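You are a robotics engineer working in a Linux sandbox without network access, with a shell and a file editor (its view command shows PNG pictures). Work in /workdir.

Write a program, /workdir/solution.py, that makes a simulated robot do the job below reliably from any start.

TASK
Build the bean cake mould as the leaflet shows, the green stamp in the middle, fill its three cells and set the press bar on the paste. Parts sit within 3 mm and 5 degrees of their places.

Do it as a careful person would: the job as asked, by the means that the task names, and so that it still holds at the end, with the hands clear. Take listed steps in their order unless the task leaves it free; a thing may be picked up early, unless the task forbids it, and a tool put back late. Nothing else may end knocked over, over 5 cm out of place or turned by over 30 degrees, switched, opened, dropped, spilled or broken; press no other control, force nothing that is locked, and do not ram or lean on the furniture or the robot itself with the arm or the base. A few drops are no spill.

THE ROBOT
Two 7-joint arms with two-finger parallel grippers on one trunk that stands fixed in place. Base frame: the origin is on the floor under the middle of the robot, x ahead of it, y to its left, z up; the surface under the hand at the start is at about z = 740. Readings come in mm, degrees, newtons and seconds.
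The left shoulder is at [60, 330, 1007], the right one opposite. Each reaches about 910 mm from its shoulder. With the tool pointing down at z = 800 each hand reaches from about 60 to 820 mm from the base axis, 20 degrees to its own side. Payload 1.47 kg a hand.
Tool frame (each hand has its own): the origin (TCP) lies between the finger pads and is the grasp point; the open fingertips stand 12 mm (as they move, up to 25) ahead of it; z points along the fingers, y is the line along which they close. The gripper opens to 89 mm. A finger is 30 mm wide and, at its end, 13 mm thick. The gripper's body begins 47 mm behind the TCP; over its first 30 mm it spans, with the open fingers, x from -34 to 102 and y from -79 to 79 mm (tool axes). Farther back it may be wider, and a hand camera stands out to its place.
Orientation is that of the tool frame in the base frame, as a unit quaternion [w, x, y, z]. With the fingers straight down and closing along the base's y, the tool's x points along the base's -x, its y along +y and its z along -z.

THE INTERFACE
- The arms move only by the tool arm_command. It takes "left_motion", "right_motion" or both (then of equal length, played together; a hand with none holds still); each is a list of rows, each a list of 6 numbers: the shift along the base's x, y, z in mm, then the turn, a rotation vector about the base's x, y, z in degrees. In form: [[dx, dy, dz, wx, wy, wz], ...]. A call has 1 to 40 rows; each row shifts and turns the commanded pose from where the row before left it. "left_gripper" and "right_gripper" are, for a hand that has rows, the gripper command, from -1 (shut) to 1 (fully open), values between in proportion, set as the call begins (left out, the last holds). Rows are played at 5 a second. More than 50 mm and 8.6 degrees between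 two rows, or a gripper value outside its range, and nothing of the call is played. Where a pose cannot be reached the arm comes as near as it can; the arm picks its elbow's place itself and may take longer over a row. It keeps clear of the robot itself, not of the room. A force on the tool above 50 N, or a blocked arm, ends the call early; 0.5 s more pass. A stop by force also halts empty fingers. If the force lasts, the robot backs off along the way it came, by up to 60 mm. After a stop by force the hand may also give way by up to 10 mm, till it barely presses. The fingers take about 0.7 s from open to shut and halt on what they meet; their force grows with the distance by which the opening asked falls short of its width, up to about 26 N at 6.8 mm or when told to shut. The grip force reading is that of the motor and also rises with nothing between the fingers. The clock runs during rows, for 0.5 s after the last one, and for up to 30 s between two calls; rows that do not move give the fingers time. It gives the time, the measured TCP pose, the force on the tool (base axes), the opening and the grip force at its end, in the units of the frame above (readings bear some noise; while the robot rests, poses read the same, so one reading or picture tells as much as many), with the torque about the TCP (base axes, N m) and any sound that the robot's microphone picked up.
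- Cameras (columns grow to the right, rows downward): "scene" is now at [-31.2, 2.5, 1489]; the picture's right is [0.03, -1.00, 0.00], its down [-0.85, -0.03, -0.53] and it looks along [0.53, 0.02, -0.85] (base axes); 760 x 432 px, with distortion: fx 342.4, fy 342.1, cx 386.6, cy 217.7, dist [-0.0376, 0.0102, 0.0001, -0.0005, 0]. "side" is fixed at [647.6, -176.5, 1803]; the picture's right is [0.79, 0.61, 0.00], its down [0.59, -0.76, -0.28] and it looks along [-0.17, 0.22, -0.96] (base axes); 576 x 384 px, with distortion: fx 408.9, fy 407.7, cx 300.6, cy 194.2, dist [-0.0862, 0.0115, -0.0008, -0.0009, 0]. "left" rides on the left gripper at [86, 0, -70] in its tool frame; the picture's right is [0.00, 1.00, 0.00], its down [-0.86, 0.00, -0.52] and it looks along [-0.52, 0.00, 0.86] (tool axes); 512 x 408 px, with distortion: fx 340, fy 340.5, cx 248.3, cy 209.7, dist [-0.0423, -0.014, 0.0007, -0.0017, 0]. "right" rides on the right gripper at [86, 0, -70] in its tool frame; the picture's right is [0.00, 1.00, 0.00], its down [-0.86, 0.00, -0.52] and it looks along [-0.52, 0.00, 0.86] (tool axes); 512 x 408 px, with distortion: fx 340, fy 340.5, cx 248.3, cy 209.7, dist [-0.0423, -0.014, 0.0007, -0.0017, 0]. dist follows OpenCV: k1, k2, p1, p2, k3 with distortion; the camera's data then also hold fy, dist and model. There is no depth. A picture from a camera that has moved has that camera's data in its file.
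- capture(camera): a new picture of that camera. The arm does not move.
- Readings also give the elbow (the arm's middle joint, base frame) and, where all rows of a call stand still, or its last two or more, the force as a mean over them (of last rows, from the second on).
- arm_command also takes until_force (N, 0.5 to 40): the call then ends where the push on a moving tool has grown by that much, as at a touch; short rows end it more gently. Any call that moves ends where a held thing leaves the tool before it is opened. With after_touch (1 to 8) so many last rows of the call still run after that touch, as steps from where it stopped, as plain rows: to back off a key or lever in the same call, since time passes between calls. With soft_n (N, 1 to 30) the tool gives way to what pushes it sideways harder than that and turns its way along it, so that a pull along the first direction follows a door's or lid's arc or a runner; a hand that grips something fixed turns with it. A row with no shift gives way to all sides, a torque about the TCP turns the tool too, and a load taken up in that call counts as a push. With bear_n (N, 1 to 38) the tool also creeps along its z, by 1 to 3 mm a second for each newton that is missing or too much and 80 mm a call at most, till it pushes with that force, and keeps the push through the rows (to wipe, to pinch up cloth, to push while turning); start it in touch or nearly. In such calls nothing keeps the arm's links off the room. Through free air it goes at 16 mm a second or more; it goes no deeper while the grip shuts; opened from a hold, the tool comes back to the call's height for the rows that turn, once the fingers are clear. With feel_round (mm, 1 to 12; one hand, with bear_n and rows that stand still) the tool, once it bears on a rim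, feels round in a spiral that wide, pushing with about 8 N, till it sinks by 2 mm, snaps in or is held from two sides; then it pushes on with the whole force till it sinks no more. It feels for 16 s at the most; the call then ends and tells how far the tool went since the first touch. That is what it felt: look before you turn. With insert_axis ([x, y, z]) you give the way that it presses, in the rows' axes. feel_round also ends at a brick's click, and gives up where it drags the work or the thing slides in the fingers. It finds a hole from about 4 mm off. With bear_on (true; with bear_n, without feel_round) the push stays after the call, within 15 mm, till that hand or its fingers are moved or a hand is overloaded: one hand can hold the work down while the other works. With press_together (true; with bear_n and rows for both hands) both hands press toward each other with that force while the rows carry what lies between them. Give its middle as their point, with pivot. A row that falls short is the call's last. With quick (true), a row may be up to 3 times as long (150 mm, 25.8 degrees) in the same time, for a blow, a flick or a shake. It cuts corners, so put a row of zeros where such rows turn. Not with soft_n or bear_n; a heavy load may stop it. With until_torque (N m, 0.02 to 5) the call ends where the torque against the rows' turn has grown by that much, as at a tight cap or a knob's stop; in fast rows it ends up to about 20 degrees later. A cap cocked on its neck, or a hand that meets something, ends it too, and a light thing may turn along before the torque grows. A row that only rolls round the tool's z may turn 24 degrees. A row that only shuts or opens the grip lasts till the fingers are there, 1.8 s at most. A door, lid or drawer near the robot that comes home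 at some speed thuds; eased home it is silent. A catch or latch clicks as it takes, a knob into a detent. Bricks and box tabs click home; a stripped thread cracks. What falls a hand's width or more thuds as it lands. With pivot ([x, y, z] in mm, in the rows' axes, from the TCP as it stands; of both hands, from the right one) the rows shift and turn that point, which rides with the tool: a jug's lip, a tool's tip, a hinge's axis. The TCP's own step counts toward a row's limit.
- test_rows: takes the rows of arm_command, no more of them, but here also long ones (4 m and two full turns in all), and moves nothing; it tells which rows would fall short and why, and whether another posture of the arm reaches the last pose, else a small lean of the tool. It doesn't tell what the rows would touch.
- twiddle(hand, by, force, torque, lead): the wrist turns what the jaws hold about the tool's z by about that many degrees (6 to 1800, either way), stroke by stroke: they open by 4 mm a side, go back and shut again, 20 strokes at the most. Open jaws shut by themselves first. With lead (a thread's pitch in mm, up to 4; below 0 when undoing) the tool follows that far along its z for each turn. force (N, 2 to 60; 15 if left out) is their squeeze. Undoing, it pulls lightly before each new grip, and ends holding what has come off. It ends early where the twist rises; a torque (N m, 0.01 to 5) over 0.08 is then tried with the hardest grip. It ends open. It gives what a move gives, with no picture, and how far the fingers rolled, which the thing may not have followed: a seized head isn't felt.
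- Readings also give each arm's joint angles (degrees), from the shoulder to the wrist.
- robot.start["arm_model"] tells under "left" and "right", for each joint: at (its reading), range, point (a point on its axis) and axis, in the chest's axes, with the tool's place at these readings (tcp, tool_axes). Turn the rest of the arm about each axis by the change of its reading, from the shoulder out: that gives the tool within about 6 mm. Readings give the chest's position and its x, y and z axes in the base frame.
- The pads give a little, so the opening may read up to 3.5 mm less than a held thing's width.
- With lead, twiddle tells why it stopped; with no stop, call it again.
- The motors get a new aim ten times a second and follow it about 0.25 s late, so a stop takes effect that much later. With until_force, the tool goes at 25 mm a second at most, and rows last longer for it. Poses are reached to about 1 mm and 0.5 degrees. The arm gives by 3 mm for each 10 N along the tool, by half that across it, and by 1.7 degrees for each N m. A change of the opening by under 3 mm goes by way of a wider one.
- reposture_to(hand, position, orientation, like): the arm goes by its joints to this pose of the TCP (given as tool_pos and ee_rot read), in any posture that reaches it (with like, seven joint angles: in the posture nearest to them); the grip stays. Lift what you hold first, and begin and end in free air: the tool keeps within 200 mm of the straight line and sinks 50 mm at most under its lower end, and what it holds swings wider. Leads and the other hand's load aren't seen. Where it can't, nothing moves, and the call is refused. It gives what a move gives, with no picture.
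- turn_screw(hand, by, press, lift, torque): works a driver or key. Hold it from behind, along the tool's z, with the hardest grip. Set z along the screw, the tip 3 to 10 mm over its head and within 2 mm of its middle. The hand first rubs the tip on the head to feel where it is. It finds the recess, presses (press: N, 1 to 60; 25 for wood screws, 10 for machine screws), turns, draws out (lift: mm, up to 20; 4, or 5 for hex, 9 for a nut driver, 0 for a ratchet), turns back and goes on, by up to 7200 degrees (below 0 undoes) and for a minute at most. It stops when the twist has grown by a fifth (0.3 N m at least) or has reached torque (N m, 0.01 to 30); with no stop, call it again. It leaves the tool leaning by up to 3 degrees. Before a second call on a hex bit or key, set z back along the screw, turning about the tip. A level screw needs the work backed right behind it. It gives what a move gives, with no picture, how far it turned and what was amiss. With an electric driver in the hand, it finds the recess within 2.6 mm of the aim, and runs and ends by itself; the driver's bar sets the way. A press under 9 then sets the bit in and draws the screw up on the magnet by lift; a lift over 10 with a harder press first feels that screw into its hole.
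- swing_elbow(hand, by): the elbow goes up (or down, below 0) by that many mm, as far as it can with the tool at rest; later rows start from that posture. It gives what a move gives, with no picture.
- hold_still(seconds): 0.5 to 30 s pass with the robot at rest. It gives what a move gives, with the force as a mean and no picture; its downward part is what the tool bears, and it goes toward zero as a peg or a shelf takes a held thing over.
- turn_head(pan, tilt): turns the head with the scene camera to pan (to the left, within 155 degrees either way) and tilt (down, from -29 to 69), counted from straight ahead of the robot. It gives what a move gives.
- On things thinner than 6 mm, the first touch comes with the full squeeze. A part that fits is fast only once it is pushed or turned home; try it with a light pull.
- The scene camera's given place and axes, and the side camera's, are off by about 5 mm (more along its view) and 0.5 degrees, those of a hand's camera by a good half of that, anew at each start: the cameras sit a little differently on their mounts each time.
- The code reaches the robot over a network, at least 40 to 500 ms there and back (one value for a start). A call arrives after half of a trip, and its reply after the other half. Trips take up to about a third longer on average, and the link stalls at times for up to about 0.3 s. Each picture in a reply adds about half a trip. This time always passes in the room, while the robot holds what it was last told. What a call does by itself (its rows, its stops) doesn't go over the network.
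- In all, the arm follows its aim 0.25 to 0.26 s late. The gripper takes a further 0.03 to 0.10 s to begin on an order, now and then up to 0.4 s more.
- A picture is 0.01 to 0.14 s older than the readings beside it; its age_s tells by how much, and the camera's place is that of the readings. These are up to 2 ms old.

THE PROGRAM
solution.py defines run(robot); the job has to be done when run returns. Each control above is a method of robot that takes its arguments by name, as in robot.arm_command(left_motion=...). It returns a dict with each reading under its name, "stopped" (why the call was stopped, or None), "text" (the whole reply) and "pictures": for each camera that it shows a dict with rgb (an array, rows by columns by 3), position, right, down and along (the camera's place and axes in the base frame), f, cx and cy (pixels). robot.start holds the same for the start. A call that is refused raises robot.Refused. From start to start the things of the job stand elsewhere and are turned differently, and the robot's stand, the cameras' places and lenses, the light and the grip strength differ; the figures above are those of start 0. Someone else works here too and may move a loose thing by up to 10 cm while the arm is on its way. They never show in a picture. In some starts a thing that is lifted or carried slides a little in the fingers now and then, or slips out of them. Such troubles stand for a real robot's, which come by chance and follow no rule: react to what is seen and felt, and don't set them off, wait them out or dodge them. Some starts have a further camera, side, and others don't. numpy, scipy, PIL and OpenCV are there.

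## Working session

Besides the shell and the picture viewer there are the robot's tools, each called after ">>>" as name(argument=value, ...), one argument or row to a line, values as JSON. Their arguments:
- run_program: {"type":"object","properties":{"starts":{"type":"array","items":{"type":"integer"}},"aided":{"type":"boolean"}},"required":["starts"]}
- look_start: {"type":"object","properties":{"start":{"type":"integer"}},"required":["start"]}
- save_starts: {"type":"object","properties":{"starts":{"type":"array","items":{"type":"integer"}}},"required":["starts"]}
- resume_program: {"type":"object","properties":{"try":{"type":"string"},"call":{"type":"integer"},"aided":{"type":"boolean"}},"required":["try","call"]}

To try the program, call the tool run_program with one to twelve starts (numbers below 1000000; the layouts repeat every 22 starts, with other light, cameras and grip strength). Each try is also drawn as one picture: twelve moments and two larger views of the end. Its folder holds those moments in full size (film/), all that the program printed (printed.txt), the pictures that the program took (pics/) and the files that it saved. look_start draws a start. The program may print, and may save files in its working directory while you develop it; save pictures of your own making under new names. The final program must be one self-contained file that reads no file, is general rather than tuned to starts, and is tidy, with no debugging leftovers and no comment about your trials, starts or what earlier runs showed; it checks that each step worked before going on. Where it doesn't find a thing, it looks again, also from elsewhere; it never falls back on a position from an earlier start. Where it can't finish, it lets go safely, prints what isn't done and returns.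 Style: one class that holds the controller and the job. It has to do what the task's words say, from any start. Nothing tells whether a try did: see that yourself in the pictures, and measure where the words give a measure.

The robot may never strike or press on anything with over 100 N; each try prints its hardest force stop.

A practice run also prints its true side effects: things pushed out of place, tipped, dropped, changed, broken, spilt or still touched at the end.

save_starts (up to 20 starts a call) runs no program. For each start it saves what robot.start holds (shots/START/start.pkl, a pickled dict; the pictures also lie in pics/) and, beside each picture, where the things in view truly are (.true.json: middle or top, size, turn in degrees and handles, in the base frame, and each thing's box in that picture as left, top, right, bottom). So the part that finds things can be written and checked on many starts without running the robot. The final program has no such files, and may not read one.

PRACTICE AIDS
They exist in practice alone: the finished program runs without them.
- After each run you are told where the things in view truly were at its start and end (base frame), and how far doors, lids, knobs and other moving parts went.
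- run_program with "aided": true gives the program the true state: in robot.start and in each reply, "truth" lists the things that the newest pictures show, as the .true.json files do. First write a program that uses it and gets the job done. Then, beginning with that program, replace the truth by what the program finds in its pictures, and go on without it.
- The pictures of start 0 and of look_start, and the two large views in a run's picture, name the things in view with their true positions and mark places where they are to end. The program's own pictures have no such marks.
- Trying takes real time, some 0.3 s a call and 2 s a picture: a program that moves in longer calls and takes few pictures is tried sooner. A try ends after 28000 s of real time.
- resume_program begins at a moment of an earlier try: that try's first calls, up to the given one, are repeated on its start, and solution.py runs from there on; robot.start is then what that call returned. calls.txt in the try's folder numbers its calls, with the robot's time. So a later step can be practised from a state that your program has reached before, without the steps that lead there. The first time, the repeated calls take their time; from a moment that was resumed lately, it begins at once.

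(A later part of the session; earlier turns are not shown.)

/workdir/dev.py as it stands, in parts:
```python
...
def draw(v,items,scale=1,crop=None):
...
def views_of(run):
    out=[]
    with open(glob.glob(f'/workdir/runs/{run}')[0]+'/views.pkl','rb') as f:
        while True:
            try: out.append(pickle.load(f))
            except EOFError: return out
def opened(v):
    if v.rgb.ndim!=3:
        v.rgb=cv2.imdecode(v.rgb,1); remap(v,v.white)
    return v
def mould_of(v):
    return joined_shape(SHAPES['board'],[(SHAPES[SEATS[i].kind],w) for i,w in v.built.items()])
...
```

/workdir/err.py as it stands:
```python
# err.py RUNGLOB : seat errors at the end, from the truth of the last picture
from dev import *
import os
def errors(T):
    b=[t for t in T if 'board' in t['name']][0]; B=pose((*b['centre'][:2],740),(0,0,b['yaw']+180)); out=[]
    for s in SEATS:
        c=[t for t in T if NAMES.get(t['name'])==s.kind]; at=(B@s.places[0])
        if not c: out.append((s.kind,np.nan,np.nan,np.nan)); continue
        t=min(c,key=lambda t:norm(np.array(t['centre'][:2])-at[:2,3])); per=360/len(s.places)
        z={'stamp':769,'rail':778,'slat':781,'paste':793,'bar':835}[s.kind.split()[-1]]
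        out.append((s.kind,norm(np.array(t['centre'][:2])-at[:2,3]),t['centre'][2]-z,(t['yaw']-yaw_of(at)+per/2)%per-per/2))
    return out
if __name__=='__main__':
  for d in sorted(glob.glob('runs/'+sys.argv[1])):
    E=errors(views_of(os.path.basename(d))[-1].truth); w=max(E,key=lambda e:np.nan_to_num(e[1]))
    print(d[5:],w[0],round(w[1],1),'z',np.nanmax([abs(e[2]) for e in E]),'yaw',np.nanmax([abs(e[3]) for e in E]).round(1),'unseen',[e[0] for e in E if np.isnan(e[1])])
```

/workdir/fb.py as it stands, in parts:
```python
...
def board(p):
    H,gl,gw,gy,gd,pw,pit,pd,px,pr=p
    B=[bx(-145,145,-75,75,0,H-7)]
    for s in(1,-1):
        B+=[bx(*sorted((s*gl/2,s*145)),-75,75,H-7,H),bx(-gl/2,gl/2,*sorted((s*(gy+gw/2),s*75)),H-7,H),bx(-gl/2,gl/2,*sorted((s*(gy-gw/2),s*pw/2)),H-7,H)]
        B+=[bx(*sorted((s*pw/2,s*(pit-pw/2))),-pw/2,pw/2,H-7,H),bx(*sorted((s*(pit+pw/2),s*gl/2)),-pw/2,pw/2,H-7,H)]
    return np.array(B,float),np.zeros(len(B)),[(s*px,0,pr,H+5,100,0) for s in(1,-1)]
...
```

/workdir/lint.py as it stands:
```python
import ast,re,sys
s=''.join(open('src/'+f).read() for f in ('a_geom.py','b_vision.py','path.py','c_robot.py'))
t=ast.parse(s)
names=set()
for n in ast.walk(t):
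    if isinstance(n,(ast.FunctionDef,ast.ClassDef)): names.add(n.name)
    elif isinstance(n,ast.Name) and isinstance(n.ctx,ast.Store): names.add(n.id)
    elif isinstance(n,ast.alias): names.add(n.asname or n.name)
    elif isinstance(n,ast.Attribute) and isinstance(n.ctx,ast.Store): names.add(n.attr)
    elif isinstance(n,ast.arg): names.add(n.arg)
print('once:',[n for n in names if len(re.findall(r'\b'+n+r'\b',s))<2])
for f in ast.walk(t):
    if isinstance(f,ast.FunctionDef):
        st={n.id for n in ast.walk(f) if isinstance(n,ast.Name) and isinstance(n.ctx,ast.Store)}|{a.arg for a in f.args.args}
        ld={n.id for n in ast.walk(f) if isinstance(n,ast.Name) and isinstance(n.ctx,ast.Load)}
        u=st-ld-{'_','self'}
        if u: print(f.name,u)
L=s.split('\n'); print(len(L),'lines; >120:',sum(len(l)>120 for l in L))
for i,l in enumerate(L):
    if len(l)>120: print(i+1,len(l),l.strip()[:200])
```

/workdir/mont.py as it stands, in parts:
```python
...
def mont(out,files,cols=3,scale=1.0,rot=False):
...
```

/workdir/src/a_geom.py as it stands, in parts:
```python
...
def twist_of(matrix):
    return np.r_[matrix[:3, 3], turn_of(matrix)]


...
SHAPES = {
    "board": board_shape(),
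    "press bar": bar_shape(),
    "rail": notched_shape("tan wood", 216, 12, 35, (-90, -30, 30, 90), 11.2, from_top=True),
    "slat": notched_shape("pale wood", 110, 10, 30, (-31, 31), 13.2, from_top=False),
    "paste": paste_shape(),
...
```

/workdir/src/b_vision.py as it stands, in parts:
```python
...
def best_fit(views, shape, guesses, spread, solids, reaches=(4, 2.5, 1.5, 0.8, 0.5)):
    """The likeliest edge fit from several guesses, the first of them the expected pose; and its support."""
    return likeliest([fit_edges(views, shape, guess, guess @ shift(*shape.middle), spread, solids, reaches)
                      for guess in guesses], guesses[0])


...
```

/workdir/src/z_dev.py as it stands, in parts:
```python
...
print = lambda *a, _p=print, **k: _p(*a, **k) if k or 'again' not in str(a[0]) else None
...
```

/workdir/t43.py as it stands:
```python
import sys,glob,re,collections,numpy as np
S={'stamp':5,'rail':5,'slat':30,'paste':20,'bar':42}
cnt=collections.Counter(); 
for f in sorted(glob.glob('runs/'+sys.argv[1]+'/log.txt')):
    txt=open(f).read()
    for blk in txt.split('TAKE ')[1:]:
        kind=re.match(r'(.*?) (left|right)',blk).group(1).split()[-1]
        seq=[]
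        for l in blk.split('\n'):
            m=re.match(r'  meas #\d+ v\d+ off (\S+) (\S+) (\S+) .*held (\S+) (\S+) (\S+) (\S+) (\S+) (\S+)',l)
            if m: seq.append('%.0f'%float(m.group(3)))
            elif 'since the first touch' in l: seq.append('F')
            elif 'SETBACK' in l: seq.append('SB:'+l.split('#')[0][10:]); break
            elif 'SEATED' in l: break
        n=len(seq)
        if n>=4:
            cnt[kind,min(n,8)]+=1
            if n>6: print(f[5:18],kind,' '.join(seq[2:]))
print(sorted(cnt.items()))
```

>>> run_program(
  starts=[1080,1081,1082,1083,1084,1085,1086,1087,1088,1089,1090,1091],
  aided=true,
)

```text
start 1080: the program ran to its end; ended at 829 s after 448 calls; force stops 0; side effects: none; picture: runs/047_start1080/film.png
truly, at the start (base frame, mm): mould board middle [528.0, -105.0, 796.0], turned -91.0 degrees; mould rail middle [497.0, 231.0, 757.0], turned -84.0 degrees; mould rail middle [705.0, 164.0, 757.0], turned 173.0 degrees; cross slat middle [700.0, 286.0, 755.0], turned 122.0 degrees; cross slat middle [445.0, 154.0, 755.0], turned 83.0 degrees; cross slat middle [693.0, 33.0, 755.0], turned 11.0 degrees; cross slat middle [672.0, 84.0, 755.0], turned -9.0 degrees; flower stamp middle [698.0, -371.0, 748.0], turned -66.0 degrees; ring stamp middle [467.0, -328.0, 748.0], turned 161.0 degrees; lattice stamp middle [463.0, -466.0, 748.0], turned -124.0 degrees; bean paste block middle [661.0, -475.0, 757.0], turned -161.0 degrees; bean paste block middle [556.0, -498.0, 761.0], turned -179.0 degrees; bean paste block middle [464.0, -582.0, 757.0], turned 39.0 degrees; press bar middle [694.0, -145.0, 765.0], turned -90.0 degrees; paste tray middle [567.0, -404.0, 744.0], turned -89.0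 degrees
truly, at the end (base frame, mm): mould board middle [525.0, -105.0, 796.0], turned -91.0 degrees; mould rail middle [556.0, -105.0, 778.0], turned -91.0 degrees; mould rail middle [494.0, -104.0, 778.0], turned 89.0 degrees; cross slat middle [525.0, -75.0, 781.0], turned -1.0 degrees; cross slat middle [525.0, -135.0, 781.0], turned -1.0 degrees; cross slat middle [526.0, -15.0, 781.0], turned -1.0 degrees; cross slat middle [524.0, -194.0, 781.0], turned -1.0 degrees; flower stamp middle [527.0, -45.0, 769.0], turned -1.0 degrees; ring stamp middle [525.0, -105.0, 769.0], turned 179.0 degrees; lattice stamp middle [524.0, -165.0, 769.0], turned -91.0 degrees; bean paste block middle [526.0, -106.0, 793.0], turned -91.0 degrees; bean paste block middle [527.0, -45.0, 793.0], turned -91.0 degrees; bean paste block middle [524.0, -165.0, 793.0], turned 89.0 degrees; press bar middle [525.0, -105.0, 835.0], turned -91.0 degrees; bean dumpling pack middle [504.0, 655.0, 749.0], turned -86.0 degrees; paste tray middle [567.0, -404.0, 744.0], turned -89.0 degrees

start 1081: the program ran to its end; ended at 799 s after 436 calls; force stops 0; side effects: none; picture: runs/047_start1081/film.png
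truly, at the start (base frame, mm): mould board middle [523.0, -70.0, 796.0], turned -90.0 degrees; mould rail middle [447.0, 271.0, 757.0], turned -91.0 degrees; mould rail middle [513.0, 246.0, 757.0], turned -83.0 degrees; cross slat middle [666.0, 262.0, 755.0], turned -66.0 degrees; cross slat middle [870.0, 235.0, 755.0], turned 107.0 degrees; cross slat middle [594.0, 188.0, 755.0], turned -65.0 degrees; cross slat middle [716.0, 147.0, 755.0], turned 1.0 degrees; flower stamp middle [466.0, -385.0, 748.0], turned 38.0 degrees; ring stamp middle [521.0, -265.0, 748.0], turned -75.0 degrees; lattice stamp middle [724.0, -245.0, 748.0], turned -99.0 degrees; bean paste block middle [625.0, -394.0, 761.0], turned -12.0 degrees; bean paste block middle [615.0, -466.0, 761.0], turned -6.0 degrees; bean paste block middle [833.0, -346.0, 757.0], turned 39.0 degrees; press bar middle [733.0, -39.0, 765.0], turned -80.0 degrees; paste tray middle [622.0, -373.0, 744.0], turned -91.0 degrees
truly, at the end (base frame, mm): mould board middle [519.0, -73.0, 796.0], turned -89.0 degrees; mould rail middle [488.0, -73.0, 778.0], turned -89.0 degrees; mould rail middle [550.0, -72.0, 778.0], turned -89.0 degrees; cross slat middle [519.0, -43.0, 781.0], turned -179.0 degrees; cross slat middle [520.0, -103.0, 781.0], turned 1.0 degrees; cross slat middle [518.0, 17.0, 781.0], turned -179.0 degrees; cross slat middle [520.0, -163.0, 781.0], turned 1.0 degrees; flower stamp middle [518.0, -13.0, 769.0], turned 91.0 degrees; ring stamp middle [519.0, -72.0, 769.0], turned -89.0 degrees; lattice stamp middle [520.0, -132.0, 769.0], turned -89.0 degrees; bean paste block middle [519.0, -73.0, 793.0], turned 1.0 degrees; bean paste block middle [518.0, -13.0, 793.0], turned 1.0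 degrees; bean paste block middle [520.0, -133.0, 793.0], turned 91.0 degrees; press bar middle [519.0, -73.0, 835.0], turned -89.0 degrees; bean dumpling pack middle [504.0, 705.0, 749.0], turned -86.0 degrees; ribbed tin middle [524.0, -730.0, 759.0], turned -90.0 degrees

start 1082: the program ran to its end; ended at 917 s after 485 calls; force stops 0; side effects: none; picture: runs/047_start1082/film.png
truly, at the start (base frame, mm): mould board middle [552.0, 32.0, 796.0], turned -96.0 degrees; mould rail middle [494.0, 360.0, 757.0], turned -95.0 degrees; mould rail middle [533.0, 332.0, 757.0], turned -90.0 degrees; cross slat middle [854.0, 301.0, 755.0], turned 121.0 degrees; cross slat middle [438.0, 303.0, 755.0], turned -76.0 degrees; cross slat middle [611.0, 298.0, 755.0], turned -23.0 degrees; cross slat middle [745.0, 364.0, 755.0], turned -42.0 degrees; flower stamp middle [468.0, -389.0, 748.0], turned -176.0 degrees; ring stamp middle [734.0, -249.0, 748.0], turned -100.0 degrees; lattice stamp middle [497.0, -242.0, 748.0], turned 65.0 degrees; bean paste block middle [609.0, -314.0, 761.0], turned -172.0 degrees; bean paste block middle [486.0, -317.0, 757.0], turned -24.0 degrees; bean paste block middle [743.0, -364.0, 757.0], turned 151.0 degrees; press bar middle [714.0, 114.0, 765.0], turned -99.0 degrees; paste tray middle [609.0, -270.0, 744.0], turned -90.0 degrees
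truly, at the end (base frame, mm): mould board middle [549.0, 32.0, 796.0], turned -96.0 degrees; mould rail middle [518.0, 36.0, 778.0], turned -96.0 degrees; mould rail middle [580.0, 30.0, 778.0], turned -96.0 degrees; cross slat middle [547.0, 3.0, 781.0], turned -6.0 degrees; cross slat middle [557.0, 122.0, 781.0], turned 174.0 degrees; cross slat middle [540.0, -56.0, 781.0], turned 174.0 degrees; cross slat middle [552.0, 63.0, 781.0], turned -6.0 degrees; flower stamp middle [555.0, 92.0, 769.0], turned 174.0 degrees; ring stamp middle [549.0, 32.0, 769.0], turned -96.0 degrees; lattice stamp middle [543.0, -27.0, 769.0], turned 84.0 degrees; bean paste block middle [549.0, 32.0, 793.0], turned -96.0 degrees; bean paste block middle [556.0, 92.0, 793.0], turned -5.0 degrees; bean paste block middle [543.0, -27.0, 793.0], turned 84.0 degrees; press bar middle [549.0, 33.0, 835.0], turned -96.0 degrees; ribbed tin middle [524.0, -630.0, 759.0], turned -90.0 degrees

start 1083: the program ran to its end; ended at 664 s after 428 calls; force stops 0; side effects: none; picture: runs/047_start1083/film.png
truly, at the start (base frame, mm): mould board middle [466.0, -20.0, 796.0], turned -93.0 degrees; mould rail middle [416.0, 340.0, 757.0], turned -79.0 degrees; mould rail middle [493.0, 257.0, 757.0], turned -92.0 degrees; cross slat middle [705.0, 288.0, 755.0], turned -25.0 degrees; cross slat middle [566.0, 313.0, 755.0], turned -78.0 degrees; cross slat middle [654.0, 394.0, 755.0], turned 152.0 degrees; cross slat middle [662.0, 146.0, 755.0], turned -110.0 degrees; flower stamp middle [402.0, -390.0, 748.0], turned 179.0 degrees; ring stamp middle [439.0, -248.0, 748.0], turned 87.0 degrees; lattice stamp middle [657.0, -283.0, 748.0], turned 120.0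 degrees; bean paste block middle [752.0, -412.0, 757.0], turned 77.0 degrees; bean paste block middle [472.0, -381.0, 757.0], turned 176.0 degrees; bean paste block middle [673.0, -410.0, 757.0], turned -43.0 degrees; press bar middle [669.0, -72.0, 765.0], turned -84.0 degrees; paste tray middle [559.0, -320.0, 744.0], turned -90.0 degrees
truly, at the end (base frame, mm): mould board middle [466.0, -20.0, 796.0], turned -93.0 degrees; mould rail middle [435.0, -19.0, 778.0], turned -93.0 degrees; mould rail middle [497.0, -22.0, 778.0], turned -93.0 degrees; cross slat middle [467.0, 10.0, 781.0], turned -3.0 degrees; cross slat middle [462.0, -110.0, 781.0], turned 177.0 degrees; cross slat middle [464.0, -51.0, 781.0], turned 177.0 degrees; cross slat middle [471.0, 70.0, 781.0], turned 177.0 degrees; flower stamp middle [469.0, 40.0, 769.0], turned 177.0 degrees; ring stamp middle [466.0, -20.0, 769.0], turned 87.0 degrees; lattice stamp middle [463.0, -80.0, 769.0], turned 87.0 degrees; bean paste block middle [469.0, 40.0, 793.0], turned 87.0 degrees; bean paste block middle [463.0, -79.0, 793.0], turned 177.0 degrees; bean paste block middle [466.0, -20.0, 793.0], turned -3.0 degrees; press bar middle [466.0, -19.0, 835.0], turned -93.0 degrees; ribbed tin middle [474.0, -680.0, 759.0], turned -90.0 degrees; bean dumpling pack middle [454.0, 755.0, 749.0], turned -86.0 degrees

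start 1084: the program ran to its end; ended at 911 s after 485 calls; force stops 0; side effects: none; picture: runs/047_start1084/film.png
truly, at the start (base frame, mm): mould board middle [590.0, 95.0, 796.0], turned -79.0 degrees; mould rail middle [514.0, 408.0, 757.0], turned -101.0 degrees; mould rail middle [599.0, 477.0, 757.0], turned 94.0 degrees; cross slat middle [749.0, 324.0, 755.0], turned -7.0 degrees; cross slat middle [615.0, 290.0, 755.0], turned 19.0 degrees; cross slat middle [851.0, 469.0, 755.0], turned -57.0 degrees; cross slat middle [767.0, 257.0, 755.0], turned 167.0 degrees; flower stamp middle [779.0, -245.0, 748.0], turned 39.0 degrees; ring stamp middle [533.0, -113.0, 748.0], turned -121.0 degrees; lattice stamp middle [514.0, -208.0, 748.0], turned 74.0 degrees; bean paste block middle [654.0, -237.0, 761.0], turned -132.0 degrees; bean paste block middle [863.0, -281.0, 757.0], turned 118.0 degrees; bean paste block middle [537.0, -329.0, 757.0], turned 150.0 degrees; press bar middle [755.0, -8.0, 765.0], turned -92.0 degrees; bean dumpling pack middle [554.0, 855.0, 749.0], turned -86.0 degrees; paste tray middle [644.0, -234.0, 744.0], turned -89.0 degrees
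truly, at the end (base frame, mm): mould board middle [590.0, 95.0, 796.0], turned -79.0 degrees; mould rail middle [560.0, 89.0, 778.0], turned -79.0 degrees; mould rail middle [621.0, 101.0, 778.0], turned 101.0 degrees; cross slat middle [608.0, 6.0, 781.0], turned 11.0 degrees; cross slat middle [573.0, 184.0, 781.0], turned 11.0 degrees; cross slat middle [597.0, 66.0, 781.0], turned 11.0 degrees; cross slat middle [585.0, 124.0, 781.0], turned -169.0 degrees; flower stamp middle [579.0, 155.0, 769.0], turned 101.0 degrees; ring stamp middle [591.0, 95.0, 769.0], turned -79.0 degrees; lattice stamp middle [602.0, 37.0, 769.0], turned 101.0 degrees; bean paste block middle [592.0, 96.0, 793.0], turned -79.0 degrees; bean paste block middle [602.0, 35.0, 793.0], turned -169.0 degrees; bean paste block middle [580.0, 155.0, 793.0], turned -169.0 degrees; press bar middle [591.0, 95.0, 835.0], turned -79.0 degrees; ribbed tin middle [574.0, -580.0, 759.0], turned -90.0 degrees

start 1085: the program ran to its end; ended at 759 s after 438 calls; force stops 0; side effects: none; picture: runs/047_start1085/film.png
truly, at the start (base frame, mm): mould board middle [520.0, -47.0, 796.0], turned -94.0 degrees; mould rail middle [434.0, 230.0, 757.0], turned -90.0 degrees; mould rail middle [505.0, 404.0, 757.0], turned -92.0 degrees; cross slat middle [673.0, 152.0, 755.0], turned 177.0 degrees; cross slat middle [392.0, 113.0, 755.0], turned -83.0 degrees; cross slat middle [612.0, 227.0, 755.0], turned 23.0 degrees; cross slat middle [747.0, 240.0, 755.0], turned -9.0 degrees; flower stamp middle [415.0, -489.0, 748.0], turned 60.0 degrees; ring stamp middle [658.0, -300.0, 748.0], turned 129.0 degrees; lattice stamp middle [397.0, -250.0, 748.0], turned -59.0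 degrees; bean paste block middle [408.0, -340.0, 757.0], turned -14.0 degrees; bean paste block middle [526.0, -405.0, 761.0], turned -8.0 degrees; bean paste block middle [629.0, -401.0, 757.0], turned 45.0 degrees; press bar middle [646.0, -28.0, 765.0], turned -90.0 degrees; paste tray middle [512.0, -347.0, 744.0], turned -91.0 degrees; leaflet middle [833.0, -103.0, 873.0], turned -85.0 degrees
truly, at the end (base frame, mm): mould board middle [518.0, -48.0, 796.0], turned -94.0 degrees; mould rail middle [548.0, -50.0, 778.0], turned -94.0 degrees; mould rail middle [487.0, -46.0, 778.0], turned -94.0 degrees; cross slat middle [512.0, -137.0, 781.0], turned 176.0 degrees; cross slat middle [515.0, -78.0, 781.0], turned -4.0 degrees; cross slat middle [524.0, 42.0, 781.0], turned -4.0 degrees; cross slat middle [520.0, -18.0, 781.0], turned -4.0 degrees; flower stamp middle [522.0, 12.0, 769.0], turned 86.0 degrees; ring stamp middle [518.0, -48.0, 769.0], turned 176.0 degrees; lattice stamp middle [514.0, -108.0, 769.0], turned -94.0 degrees; bean paste block middle [513.0, -108.0, 793.0], turned -4.0 degrees; bean paste block middle [522.0, 13.0, 793.0], turned -4.0 degrees; bean paste block middle [518.0, -48.0, 793.0], turned 86.0 degrees; press bar middle [517.0, -49.0, 835.0], turned -94.0 degrees; bean dumpling pack middle [454.0, 705.0, 749.0], turned -86.0 degrees; ribbed tin middle [474.0, -730.0, 759.0], turned -90.0 degrees

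start 1086: the program ran to its end; ended at 843 s after 431 calls; force stops 0; side effects: none; picture: runs/047_start1086/film.png
truly, at the start (base frame, mm): mould board middle [521.0, 24.0, 796.0], turned -92.0 degrees; mould rail middle [468.0, 313.0, 757.0], turned -103.0 degrees; mould rail middle [529.0, 378.0, 757.0], turned -94.0 degrees; cross slat middle [829.0, 399.0, 755.0], turned 171.0 degrees; cross slat middle [650.0, 383.0, 755.0], turned -104.0 degrees; cross slat middle [691.0, 174.0, 755.0], turned 172.0 degrees; cross slat middle [712.0, 246.0, 755.0], turned 179.0 degrees; flower stamp middle [483.0, -296.0, 748.0], turned -175.0 degrees; ring stamp middle [489.0, -192.0, 748.0], turned -14.0 degrees; lattice stamp middle [491.0, -376.0, 748.0], turned 176.0 degrees; bean paste block middle [705.0, -386.0, 757.0], turned 40.0 degrees; bean paste block middle [827.0, -259.0, 757.0], turned 25.0 degrees; bean paste block middle [742.0, -237.0, 757.0], turned -167.0 degrees; press bar middle [702.0, -1.0, 765.0], turned -95.0 degrees; paste tray middle [609.0, -270.0, 744.0], turned -90.0 degrees
truly, at the end (base frame, mm): mould board middle [517.0, 25.0, 796.0], turned -93.0 degrees; mould rail middle [487.0, 26.0, 778.0], turned -93.0 degrees; mould rail middle [549.0, 23.0, 778.0], turned -93.0 degrees; cross slat middle [516.0, -6.0, 781.0], turned 177.0 degrees; cross slat middle [522.0, 114.0, 781.0], turned 177.0 degrees; cross slat middle [519.0, 54.0, 781.0], turned 177.0 degrees; cross slat middle [513.0, -66.0, 781.0], turned 177.0 degrees; flower stamp middle [521.0, 84.0, 769.0], turned 177.0 degrees; ring stamp middle [518.0, 25.0, 769.0], turned -3.0 degrees; lattice stamp middle [515.0, -35.0, 769.0], turned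 177.0 degrees; bean paste block middle [518.0, 25.0, 793.0], turned 87.0 degrees; bean paste block middle [515.0, -36.0, 793.0], turned 87.0 degrees; bean paste block middle [522.0, 85.0, 793.0], turned -93.0 degrees; press bar middle [518.0, 25.0, 835.0], turned -93.0 degrees; ribbed tin middle [524.0, -630.0, 759.0], turned -90.0 degrees

start 1087: the program ran to its end; ended at 836 s after 507 calls; force stops 0; side effects: none; picture: runs/047_start1087/film.png
truly, at the start (base frame, mm): mould board middle [578.0, -67.0, 796.0], turned -95.0 degrees; mould rail middle [477.0, 263.0, 757.0], turned -73.0 degrees; mould rail middle [544.0, 230.0, 757.0], turned -90.0 degrees; cross slat middle [664.0, 346.0, 755.0], turned 110.0 degrees; cross slat middle [803.0, 216.0, 755.0], turned -15.0 degrees; cross slat middle [642.0, 242.0, 755.0], turned 5.0 degrees; cross slat middle [787.0, 321.0, 755.0], turned 105.0 degrees; flower stamp middle [504.0, -506.0, 748.0], turned -159.0 degrees; ring stamp middle [507.0, -295.0, 748.0], turned -75.0 degrees; lattice stamp middle [490.0, -429.0, 748.0], turned 119.0 degrees; bean paste block middle [728.0, -269.0, 757.0], turned 142.0 degrees; bean paste block middle [766.0, -425.0, 757.0], turned 125.0 degrees; bean paste block middle [600.0, -386.0, 761.0], turned 117.0 degrees; press bar middle [714.0, -26.0, 765.0], turned 90.0 degrees; paste tray middle [609.0, -370.0, 744.0], turned -90.0 degrees
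truly, at the end (base frame, mm): mould board middle [576.0, -67.0, 796.0], turned -96.0 degrees; mould rail middle [545.0, -64.0, 778.0], turned -96.0 degrees; mould rail middle [607.0, -70.0, 778.0], turned -96.0 degrees; cross slat middle [567.0, -156.0, 781.0], turned -6.0 degrees; cross slat middle [579.0, -37.0, 781.0], turned -6.0 degrees; cross slat middle [585.0, 23.0, 781.0], turned -6.0 degrees; cross slat middle [573.0, -98.0, 781.0], turned 174.0 degrees; flower stamp middle [582.0, -7.0, 769.0], turned 174.0 degrees; ring stamp middle [576.0, -67.0, 769.0], turned -96.0 degrees; lattice stamp middle [571.0, -126.0, 769.0], turned 84.0 degrees; bean paste block middle [576.0, -66.0, 793.0], turned 174.0 degrees; bean paste block middle [571.0, -126.0, 793.0], turned 174.0 degrees; bean paste block middle [583.0, -7.0, 793.0], turned 174.0 degrees; press bar middle [576.0, -66.0, 835.0], turned 84.0 degrees; bean dumpling pack middle [504.0, 705.0, 749.0], turned -86.0 degrees; ribbed tin middle [524.0, -730.0, 759.0], turned -90.0 degrees

start 1088: the program ran to its end; ended at 704 s after 445 calls; force stops 0; side effects: none; picture: runs/047_start1088/film.png
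truly, at the start (base frame, mm): mould board middle [623.0, -23.0, 796.0], turned -95.0 degrees; mould rail middle [508.0, 57.0, 757.0], turned -90.0 degrees; mould rail middle [570.0, 283.0, 757.0], turned -104.0 degrees; cross slat middle [659.0, 348.0, 755.0], turned 115.0 degrees; cross slat middle [832.0, 298.0, 755.0], turned 54.0 degrees; cross slat middle [497.0, 373.0, 755.0], turned 96.0 degrees; cross slat middle [760.0, 472.0, 755.0], turned 111.0 degrees; flower stamp middle [513.0, -411.0, 748.0], turned 2.0 degrees; ring stamp middle [532.0, -237.0, 748.0], turned 164.0 degrees; lattice stamp middle [529.0, -325.0, 748.0], turned -110.0 degrees; bean paste block middle [840.0, -312.0, 757.0], turned -110.0 degrees; bean paste block middle [512.0, -484.0, 757.0], turned 131.0 degrees; bean paste block middle [647.0, -257.0, 761.0], turned 165.0 degrees; press bar middle [765.0, -100.0, 765.0], turned -95.0 degrees; paste tray middle [638.0, -318.0, 744.0], turned -88.0 degrees
truly, at the end (base frame, mm): mould board middle [622.0, -23.0, 796.0], turned -95.0 degrees; mould rail middle [652.0, -27.0, 778.0], turned -95.0 degrees; mould rail middle [590.0, -21.0, 778.0], turned -95.0 degrees; cross slat middle [629.0, 66.0, 781.0], turned -5.0 degrees; cross slat middle [618.0, -54.0, 781.0], turned -5.0 degrees; cross slat middle [613.0, -113.0, 781.0], turned -5.0 degrees; cross slat middle [624.0, 6.0, 781.0], turned -5.0 degrees; flower stamp middle [627.0, 36.0, 769.0], turned -5.0 degrees; ring stamp middle [622.0, -24.0, 769.0], turned 175.0 degrees; lattice stamp middle [616.0, -83.0, 769.0], turned -95.0 degrees; bean paste block middle [617.0, -83.0, 793.0], turned 175.0 degrees; bean paste block middle [627.0, 36.0, 793.0], turned 175.0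 degrees; bean paste block middle [622.0, -23.0, 793.0], turned 175.0 degrees; press bar middle [621.0, -23.0, 835.0], turned -95.0 degrees; ribbed tin middle [574.0, -680.0, 759.0], turned -90.0 degrees

start 1089: the program ran to its end; ended at 817 s after 428 calls; force stops 0; side effects: none; picture: runs/047_start1089/film.png
truly, at the start (base frame, mm): mould board middle [479.0, 1.0, 796.0], turned -98.0 degrees; mould rail middle [400.0, 322.0, 757.0], turned -85.0 degrees; mould rail middle [465.0, 402.0, 757.0], turned 89.0 degrees; cross slat middle [689.0, 311.0, 755.0], turned -87.0 degrees; cross slat middle [519.0, 290.0, 755.0], turned 92.0 degrees; cross slat middle [634.0, 431.0, 755.0], turned -35.0 degrees; cross slat middle [684.0, 180.0, 755.0], turned 12.0 degrees; flower stamp middle [463.0, -444.0, 748.0], turned 143.0 degrees; ring stamp middle [461.0, -228.0, 748.0], turned -78.0 degrees; lattice stamp middle [430.0, -351.0, 748.0], turned 38.0 degrees; bean paste block middle [696.0, -264.0, 757.0], turned 129.0 degrees; bean paste block middle [572.0, -396.0, 761.0], turned -175.0 degrees; bean paste block middle [651.0, -347.0, 757.0], turned 52.0 degrees; press bar middle [699.0, -64.0, 765.0], turned -90.0 degrees; paste tray middle [559.0, -320.0, 744.0], turned -90.0 degrees
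truly, at the end (base frame, mm): mould board middle [478.0, 1.0, 796.0], turned -98.0 degrees; mould rail middle [448.0, 5.0, 778.0], turned -98.0 degrees; mould rail middle [509.0, -4.0, 778.0], turned 82.0 degrees; cross slat middle [466.0, -89.0, 781.0], turned 172.0 degrees; cross slat middle [492.0, 90.0, 781.0], turned -8.0 degrees; cross slat middle [475.0, -30.0, 781.0], turned -8.0 degrees; cross slat middle [483.0, 30.0, 781.0], turned -8.0 degrees; flower stamp middle [487.0, 60.0, 769.0], turned 172.0 degrees; ring stamp middle [479.0, 1.0, 769.0], turned -98.0 degrees; lattice stamp middle [470.0, -58.0, 769.0], turned 82.0 degrees; bean paste block middle [487.0, 61.0, 793.0], turned 172.0 degrees; bean paste block middle [471.0, -58.0, 793.0], turned -98.0 degrees; bean paste block middle [478.0, 1.0, 793.0], turned 82.0 degrees; press bar middle [479.0, 1.0, 835.0], turned -98.0 degrees; ribbed tin middle [474.0, -680.0, 759.0], turned -90.0 degrees; bean dumpling pack middle [454.0, 755.0, 749.0], turned -86.0 degrees

start 1090: the program ran to its end; ended at 670 s after 418 calls; force stops 0; side effects: none; picture: runs/047_start1090/film.png
truly, at the start (base frame, mm): mould board middle [567.0, -65.0, 796.0], turned -90.0 degrees; mould rail middle [426.0, 241.0, 757.0], turned -91.0 degrees; mould rail middle [585.0, 212.0, 757.0], turned -91.0 degrees; cross slat middle [739.0, 132.0, 755.0], turned 178.0 degrees; cross slat middle [677.0, 209.0, 755.0], turned 162.0 degrees; cross slat middle [542.0, 391.0, 755.0], turned -48.0 degrees; cross slat middle [516.0, 169.0, 755.0], turned 107.0 degrees; flower stamp middle [441.0, -476.0, 748.0], turned -164.0 degrees; ring stamp middle [504.0, -269.0, 748.0], turned 23.0 degrees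; lattice stamp middle [473.0, -406.0, 748.0], turned -91.0 degrees; bean paste block middle [616.0, -340.0, 761.0], turned -69.0 degrees; bean paste block middle [707.0, -262.0, 757.0], turned 97.0 degrees; bean paste block middle [814.0, -411.0, 757.0], turned -26.0 degrees; press bar middle [721.0, -31.0, 765.0], turned -87.0 degrees; paste tray middle [603.0, -395.0, 744.0], turned -93.0 degrees
truly, at the end (base frame, mm): mould board middle [567.0, -65.0, 796.0], turned -90.0 degrees; mould rail middle [536.0, -64.0, 778.0], turned -90.0 degrees; mould rail middle [598.0, -64.0, 778.0], turned -90.0 degrees; cross slat middle [567.0, -94.0, 781.0], turned 180.0 degrees; cross slat middle [567.0, -155.0, 781.0], turned 180.0 degrees; cross slat middle [567.0, 25.0, 781.0], turned 180.0 degrees; cross slat middle [567.0, -34.0, 781.0], turned 180.0 degrees; flower stamp middle [567.0, -5.0, 769.0], turned -180.0 degrees; ring stamp middle [567.0, -64.0, 769.0], turned 0.0 degrees; lattice stamp middle [567.0, -124.0, 769.0], turned -90.0 degrees; bean paste block middle [568.0, -5.0, 793.0], turned 0.0 degrees; bean paste block middle [566.0, -65.0, 793.0], turned 90.0 degrees; bean paste block middle [568.0, -124.0, 793.0], turned 0.0 degrees; press bar middle [566.0, -65.0, 835.0], turned -90.0 degrees; bean dumpling pack middle [504.0, 705.0, 749.0], turned -86.0 degrees; ribbed tin middle [524.0, -730.0, 759.0], turned -90.0 degrees

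start 1091: the program ran to its end; ended at 714 s after 437 calls; force stops 0; side effects: none; picture: runs/047_start1091/film.png
truly, at the start (base frame, mm): mould board middle [621.0, 86.0, 796.0], turned -98.0 degrees; mould rail middle [528.0, 425.0, 757.0], turned -84.0 degrees; mould rail middle [580.0, 393.0, 757.0], turned -95.0 degrees; cross slat middle [814.0, 491.0, 755.0], turned 118.0 degrees; cross slat middle [654.0, 502.0, 755.0], turned -85.0 degrees; cross slat middle [714.0, 372.0, 755.0], turned 11.0 degrees; cross slat middle [736.0, 320.0, 755.0], turned 5.0 degrees; flower stamp middle [540.0, -307.0, 748.0], turned -123.0 degrees; ring stamp middle [507.0, -204.0, 748.0], turned -6.0 degrees; lattice stamp middle [561.0, -115.0, 748.0], turned -26.0 degrees; bean paste block middle [771.0, -269.0, 757.0], turned 152.0 degrees; bean paste block middle [650.0, -302.0, 761.0], turned 42.0 degrees; bean paste block middle [749.0, -121.0, 757.0], turned -80.0 degrees; press bar middle [772.0, 64.0, 765.0], turned -91.0 degrees; paste tray middle [659.0, -220.0, 744.0], turned -90.0 degrees
truly, at the end (base frame, mm): mould board middle [621.0, 86.0, 796.0], turned -98.0 degrees; mould rail middle [652.0, 82.0, 778.0], turned -98.0 degrees; mould rail middle [591.0, 91.0, 778.0], turned -98.0 degrees; cross slat middle [617.0, 57.0, 781.0], turned -8.0 degrees; cross slat middle [626.0, 116.0, 781.0], turned 172.0 degrees; cross slat middle [609.0, -3.0, 781.0], turned -8.0 degrees; cross slat middle [634.0, 175.0, 781.0], turned -8.0 degrees; flower stamp middle [630.0, 145.0, 769.0], turned -98.0 degrees; ring stamp middle [622.0, 87.0, 769.0], turned -8.0 degrees; lattice stamp middle [613.0, 26.0, 769.0], turned -8.0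 degrees; bean paste block middle [630.0, 145.0, 793.0], turned 172.0 degrees; bean paste block middle [622.0, 86.0, 793.0], turned 82.0 degrees; bean paste block middle [613.0, 27.0, 793.0], turned -8.0 degrees; press bar middle [622.0, 86.0, 835.0], turned -98.0 degrees; ribbed tin middle [574.0, -580.0, 759.0], turned -90.0 degrees
```

```bash
cd /workdir; python3 err.py '047*'; grep "SETBACK\|FOUND\|RESCUE\|SEARCH\|DRAG\|UNSEATED\|UNFIN\|NOT SEATED\|REFUSED\|out of reach\|CRASH" runs/047*/log.txt | cut -c10-190; python3 t43.py '047*' | cut -c1-250; grep -h "^survey" runs/047*/log.txt | grep -v "missing \[\]"
```

```text
047_start1080 paste 1.4 z 0.0 yaw 0.0 unseen []
047_start1081 green stamp 1.0 z 0.0 yaw 0.0 unseen []
047_start1082 slat 1.6 z 0.0 yaw 1.0 unseen []
047_start1083 slat 1.1 z 0.0 yaw 0.0 unseen []
047_start1084 paste 2.2 z 0.0 yaw 0.0 unseen []
047_start1085 press bar 1.4 z 0.0 yaw 0.0 unseen []
047_start1086 paste 1.9 z 0.0 yaw 0.0 unseen []
047_start1087 black stamp 1.4 z 0.0 yaw 0.0 unseen []
047_start1088 slat 1.8 z 0.0 yaw 0.0 unseen []
047_start1089 slat 1.7 z 0.0 yaw 0.0 unseen []
047_start1090 paste 1.4 z 0.0 yaw 0.0 unseen []
047_start1091 green stamp 1.4 z 0.0 yaw 0.0 unseen []
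start1081/log.txt:  SETBACK it is not seen in its seat #128 v39 last 522 -133 20 board -61 -1
start1081/log.txt:  FOUND #140 v42 522 -132 30 yaw 90 tilt 0 true 522 -132 29 yaw -90 tilt 0
start1082/log.txt:  SETBACK it is no longer there #331 v109 last 743 -364 -0 board -378 -226
start1082/log.txt:  FOUND #345 v112 827 -373 17 yaw 61 tilt 1 true 827 -373 17 yaw 151 tilt 0
start1084/log.txt:  SETBACK it is not seen in its seat #79 v22 last 591 95 21 board -0 -0
start1084/log.txt:  FOUND #93 v25 590 95 31 yaw 100 tilt 0 true 590 95 29 yaw -79 tilt 0
start1084/log.txt: SEARCH #149 v42 black stamp []
start1084/log.txt: SEARCH #161 v45 black stamp ['514 -208 740 0 0 74']
start1087/log.txt:  SETBACK it was not lifted #93 v27 last 546 -507 62 board -441 -7
start1087/log.txt:  FOUND #105 v30 537 -512 9 yaw -7 tilt 0 true 537 -513 8 yaw 173 tilt 0
start1087/log.txt:  SETBACK it is no longer there #357 v115 last 729 -269 -1 board -186 -172
start1087/log.txt:  FOUND #371 v118 745 -345 16 yaw -126 tilt 0 true 744 -345 17 yaw 144 tilt 0
start1091/log.txt:  SETBACK it is not seen in its seat #128 v40 last 613 26 21 board -60 0
start1091/log.txt:  FOUND #142 v43 612 27 30 yaw 82 tilt 0 true 613 26 29 yaw -8 tilt 0
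047_start1080 stamp 8 4 7 3 F -1
047_start1082 rail 8 4 F 3 8 -0
[(('bar', 4), 11), (('bar', 6), 1), (('paste', 4), 36), (('rail', 4), 19), (('rail', 5), 1), (('rail', 6), 3), (('rail', 8), 1), (('slat', 4), 28), (('slat', 5), 4), (('slat', 6), 16), (('stamp', 4), 20), (('stamp', 5), 3), (('stamp', 6), 12), (('sta
survey #56 v14 board 590.1 95.2 739.9 -0.0 0.1 100.7 missing ['black stamp'] leaflet 846 93 740 0 0 -1
```

```bash
cd /workdir; for s in 1081 1084 1091; do grep -B3 -A7 "not seen in its seat" runs/047_start$s/log.txt | cut -c1-170; echo; done; python3 - <<'E'
from dev import *
ims=[]
for run,i in (('047_start1081',39),('047_start1084',22),('047_start1091',40)):
    v=opened(views_of(run)[i]); j=v.job; seat=v.board@j['seat']; sh=SHAPES[j['kind']]
    solids=[(v.board,mould_of(v).boxes,0.5)]
    w,s=best_fit([v],sh,[seat],(2,2,0.1,0.1,0.1,2),solids,(2.5,1.5,0.8,0.5)); print(run,j['kind'],s,twist_of(inv(seat)@w))
    ims.append(cv2.resize(draw(v,[(sh,w,solids)],4,crop=70),(620,620)))
mont('pics/m.png',ims,3)
E
```

```text
  meas #120 v36 off -0.1 0.1 19.5 -0.3 -0.2 -0.2 | held -1.1 0.1 0.9 -0.0 0.2 0.1 sup 0.99x2 | board -0.0 0.2 0.1 -0.0 1.00 | land -0.0 0.0 0.3 0.3 F -0 0 1
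  meas #122 v37 off 0.1 0.2 7.5 -0.3 -0.3 -0.3 | held -1.2 0.1 1.0 -0.1 0.2 0.2 sup 0.98x2 | board 0.0 -0.1 0.1 -0.0 1.00 | land -0.0 0.3 0.3 0.2 F 0 0 0
  meas #125 v38 off -0.4 -0.5 -0.8 -0.2 -0.1 -0.1 | held -1.4 0.1 1.1 -0.1 0.3 0.2 sup 0.99x2 | board -0.0 0.1 -0.3 0.0 1.00 | land -0.0 0.9 -2.0 0.1 F -2 -1 4
  SETBACK it is not seen in its seat #128 v39 last 522 -133 20 board -61 -1
  recheck True 1.1 0.3 0.1 -0.1 sup 0.82
  FOUND #140 v42 522 -132 30 yaw 90 tilt 0 true 522 -132 29 yaw -90 tilt 0
  SEATED #140 v42 0.3 -0.2 sup 0.82
  inspect #149 v45 0 3 sup 0.91 -0.2 0.0 0.0 0.0 -0.0 0.1
  inspect #149 v45 1 3 sup 0.70 -0.5 0.2 0.0 -0.0 -0.0 -0.4
  inspect #149 v45 2 3 sup 0.75 0.4 -0.3 0.0 -0.0 -0.0 0.1
TAKE rail left #149 v45 t=270 at 514 246 740 98 cost 1.4 tilt 0 tilts False cam -82 tool tilt 0

  meas #71 v19 off 0.9 -1.4 19.9 -0.1 -0.4 -0.1 | held -1.3 0.6 -0.7 -0.0 0.6 0.2 sup 0.99x2 | board 0.3 0.0 -0.0 0.0 0.99 | land 1.1 0.4 0.1 0.0 F -0 1 -0
  meas #73 v20 off 0.9 -1.2 8.3 -0.0 -0.0 -0.1 | held -1.3 0.6 -0.7 -0.1 0.7 0.2 sup 0.87x2 | board -0.1 -0.1 0.1 0.0 0.99 | land 1.4 1.1 -0.5 0.1 F 0 0 -1
  meas #76 v21 off -0.2 -0.6 0.0 -0.1 -0.2 -0.1 | held -1.3 0.7 -0.7 -0.1 0.8 0.3 sup 0.98x2 | board -0.1 -0.1 -0.1 0.0 0.79 | land 0.3 1.7 -2.9 0.1 F -1 1 4
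  SETBACK it is not seen in its seat #79 v22 last 591 95 21 board -0 -0
  recheck True -0.4 1.8 -0.0 -0.1 sup 0.90
  FOUND #93 v25 590 95 31 yaw 100 tilt 0 true 590 95 29 yaw -79 tilt 0
  SEATED #93 v25 -0.0 -0.1 sup 0.90
  inspect #102 v28 0 3 sup 0.91 -0.1 -0.2 0.0 -0.0 -0.0 -0.4
TAKE red stamp right #102 v28 t=196 at 778 -246 740 39 cost 5.3 tilt 6 tilts False cam 39 tool tilt 6
  refind True 1.7 0.3 -0.0 -0.1 sup 0.93
  refind True -0.2 0.1 -0.0 0.1 sup 0.95

  meas #120 v37 off 1.2 0.1 20.1 -0.1 0.1 -0.2 | held -0.7 0.1 -0.2 -0.0 -0.1 0.1 sup 0.77x2 | board -0.0 -0.2 0.2 -0.0 0.97 | land -0.1 -1.2 -0.4 0.2 F -0 -0 -1
  meas #122 v38 off 0.6 -0.0 8.7 -0.2 -0.0 -0.3 | held -0.7 0.1 -0.1 -0.0 -0.3 0.1 sup 0.82x2 | board 0.0 0.3 -0.0 0.0 0.91 | land -0.5 -0.8 -0.6 0.2 F 0 1 -1
  meas #125 v39 off -0.1 0.1 -0.3 -0.1 -0.2 -0.2 | held -0.7 0.1 -0.1 -0.0 -0.4 0.1 sup 0.72x2 | board -0.1 -0.2 -0.2 0.0 0.96 | land -0.6 -1.0 -2.6 0.2 F -2 1 4
  SETBACK it is not seen in its seat #128 v40 last 613 26 21 board -60 0
  recheck True 0.3 0.2 0.0 0.0 sup 0.89
  FOUND #142 v43 612 27 30 yaw 82 tilt 0 true 613 26 29 yaw -8 tilt 0
  SEATED #142 v43 -0.2 0.1 sup 0.89
  inspect #151 v46 0 3 sup 0.99 0.4 0.0 -0.0 -0.0 -0.0 -0.2
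  inspect #151 v46 1 3 sup 0.85 -0.2 -0.4 -0.0 -0.0 -0.0 0.1
  inspect #151 v46 2 3 sup 0.93 -0.4 0.2 0.0 0.0 -0.0 -0.1
TAKE rail left #151 v46 t=253 at 528 425 740 97 cost 2.5 tilt 0 tilts False cam 97 tool tilt 0

047_start1081 black stamp 0.49294971903679724 [ 0.25 -0.16 -0.08  0.02 -0.05  0.11]
047_start1084 green stamp 0.2281267153200451 [-0.22 -0.54 -0.18 -0.   -0.13 -0.2 ]
047_start1091 black stamp 0.37519723158844726 [-0.3   0.12 -0.01  0.01 -0.   -0.25]
```

View /workdir/pics/m.png

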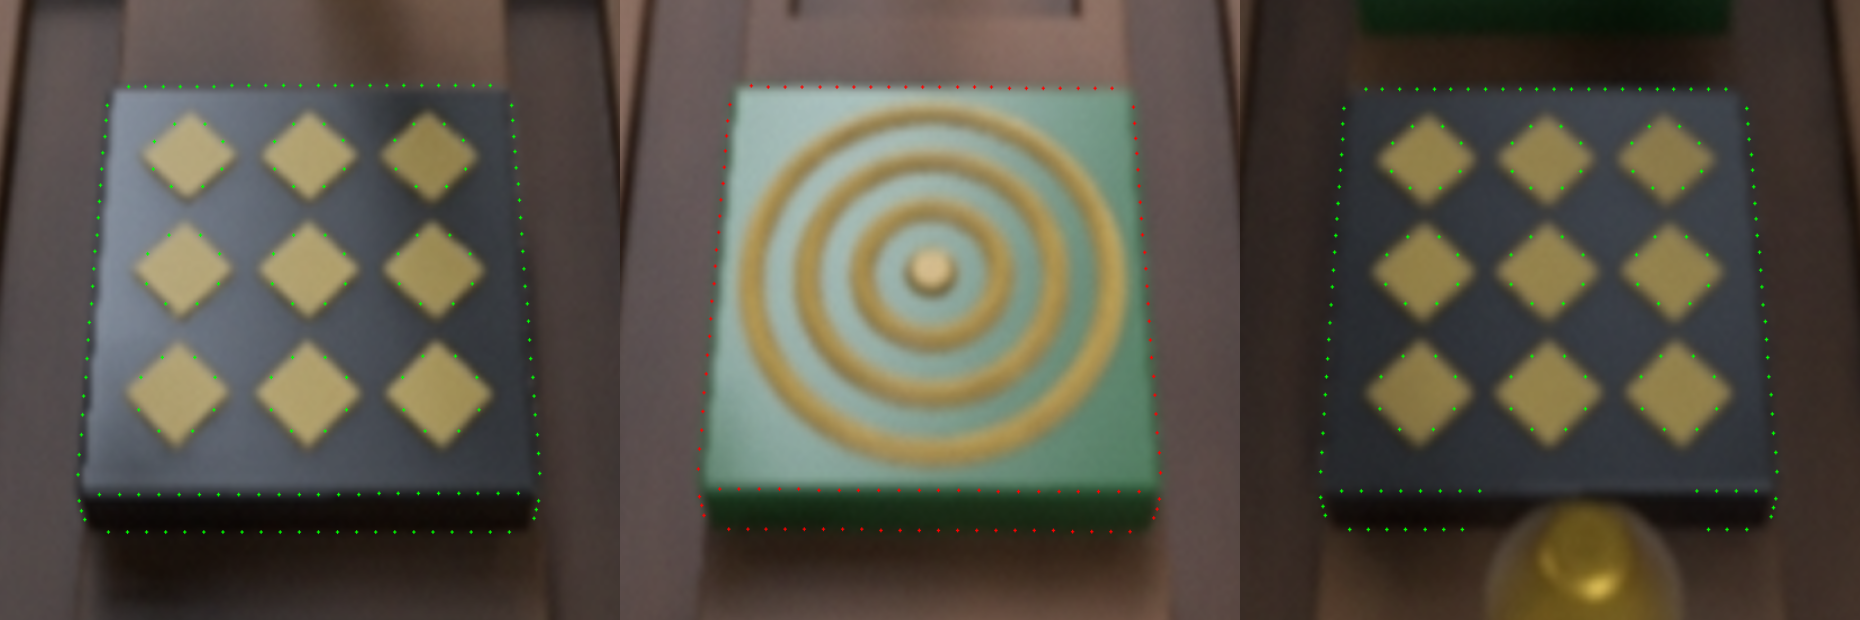

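```bash
cd /workdir; cat src/a_geom.py src/b_vision.py src/path.py src/c_robot.py > solution.py; python3 lint.py; python3 -m py_compile solution.py; cp solution.py final_v4.py; grep -n "truth\|open(\|pickle\|print(" solution.py; grep -n "#" solution.py | grep -v -- "-----" | cut -c1-150
```

```text
once: ['__init__']
1713 lines; >120: 0
1671:            print(f"The {job.part.kind} is tried again: {setback}.")
1704:            print(f"Stopped because {reason}. Not seated: {open_seats}.")
286:RESTING = (5, 5, 0.05, 0.02, 0.02, 5)  # the spread of a pose that can only slide and turn on its support
325:    # The stamps bear gilt patterns. The black one turns grey in glare, so its pattern stands for it.
562:        spread = np.maximum(spread, (0, 0, 2, 0, 0, 0))  # paste may lie on the tray
850:# In the leaflet's order. The board's x points to the robot's left.
871:WORKPLACE = (-570, 640)  # to the right and left of the board; things beyond belong to other jobs
872:GIVE = (0.2, 0.2, 0.3)  # mm that the arm yields for each newton
873:LEANING = {"slat": (0, 0, 0, 3, 0, 0)}  # further spread of a seated part: a slat can lean in its notches
874:HEIGHT_DOUBT = {"slat": 4.0}  # a held slat shows only its top, so its height is less sure than that of other parts
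875:DESCENTS = {"slat": 2}  # a slat that keeps catching can tip a rail over, so the rails are looked at sooner
1023:            view.tool = view.tool @ shift(*np.median(self.offsets[camera], axis=0))  # mounts differ a little
1210:            cost += 10 * abs(tool[0, 0]) * self.near_front_edge(part.pose)  # best a finger between part and edge
```

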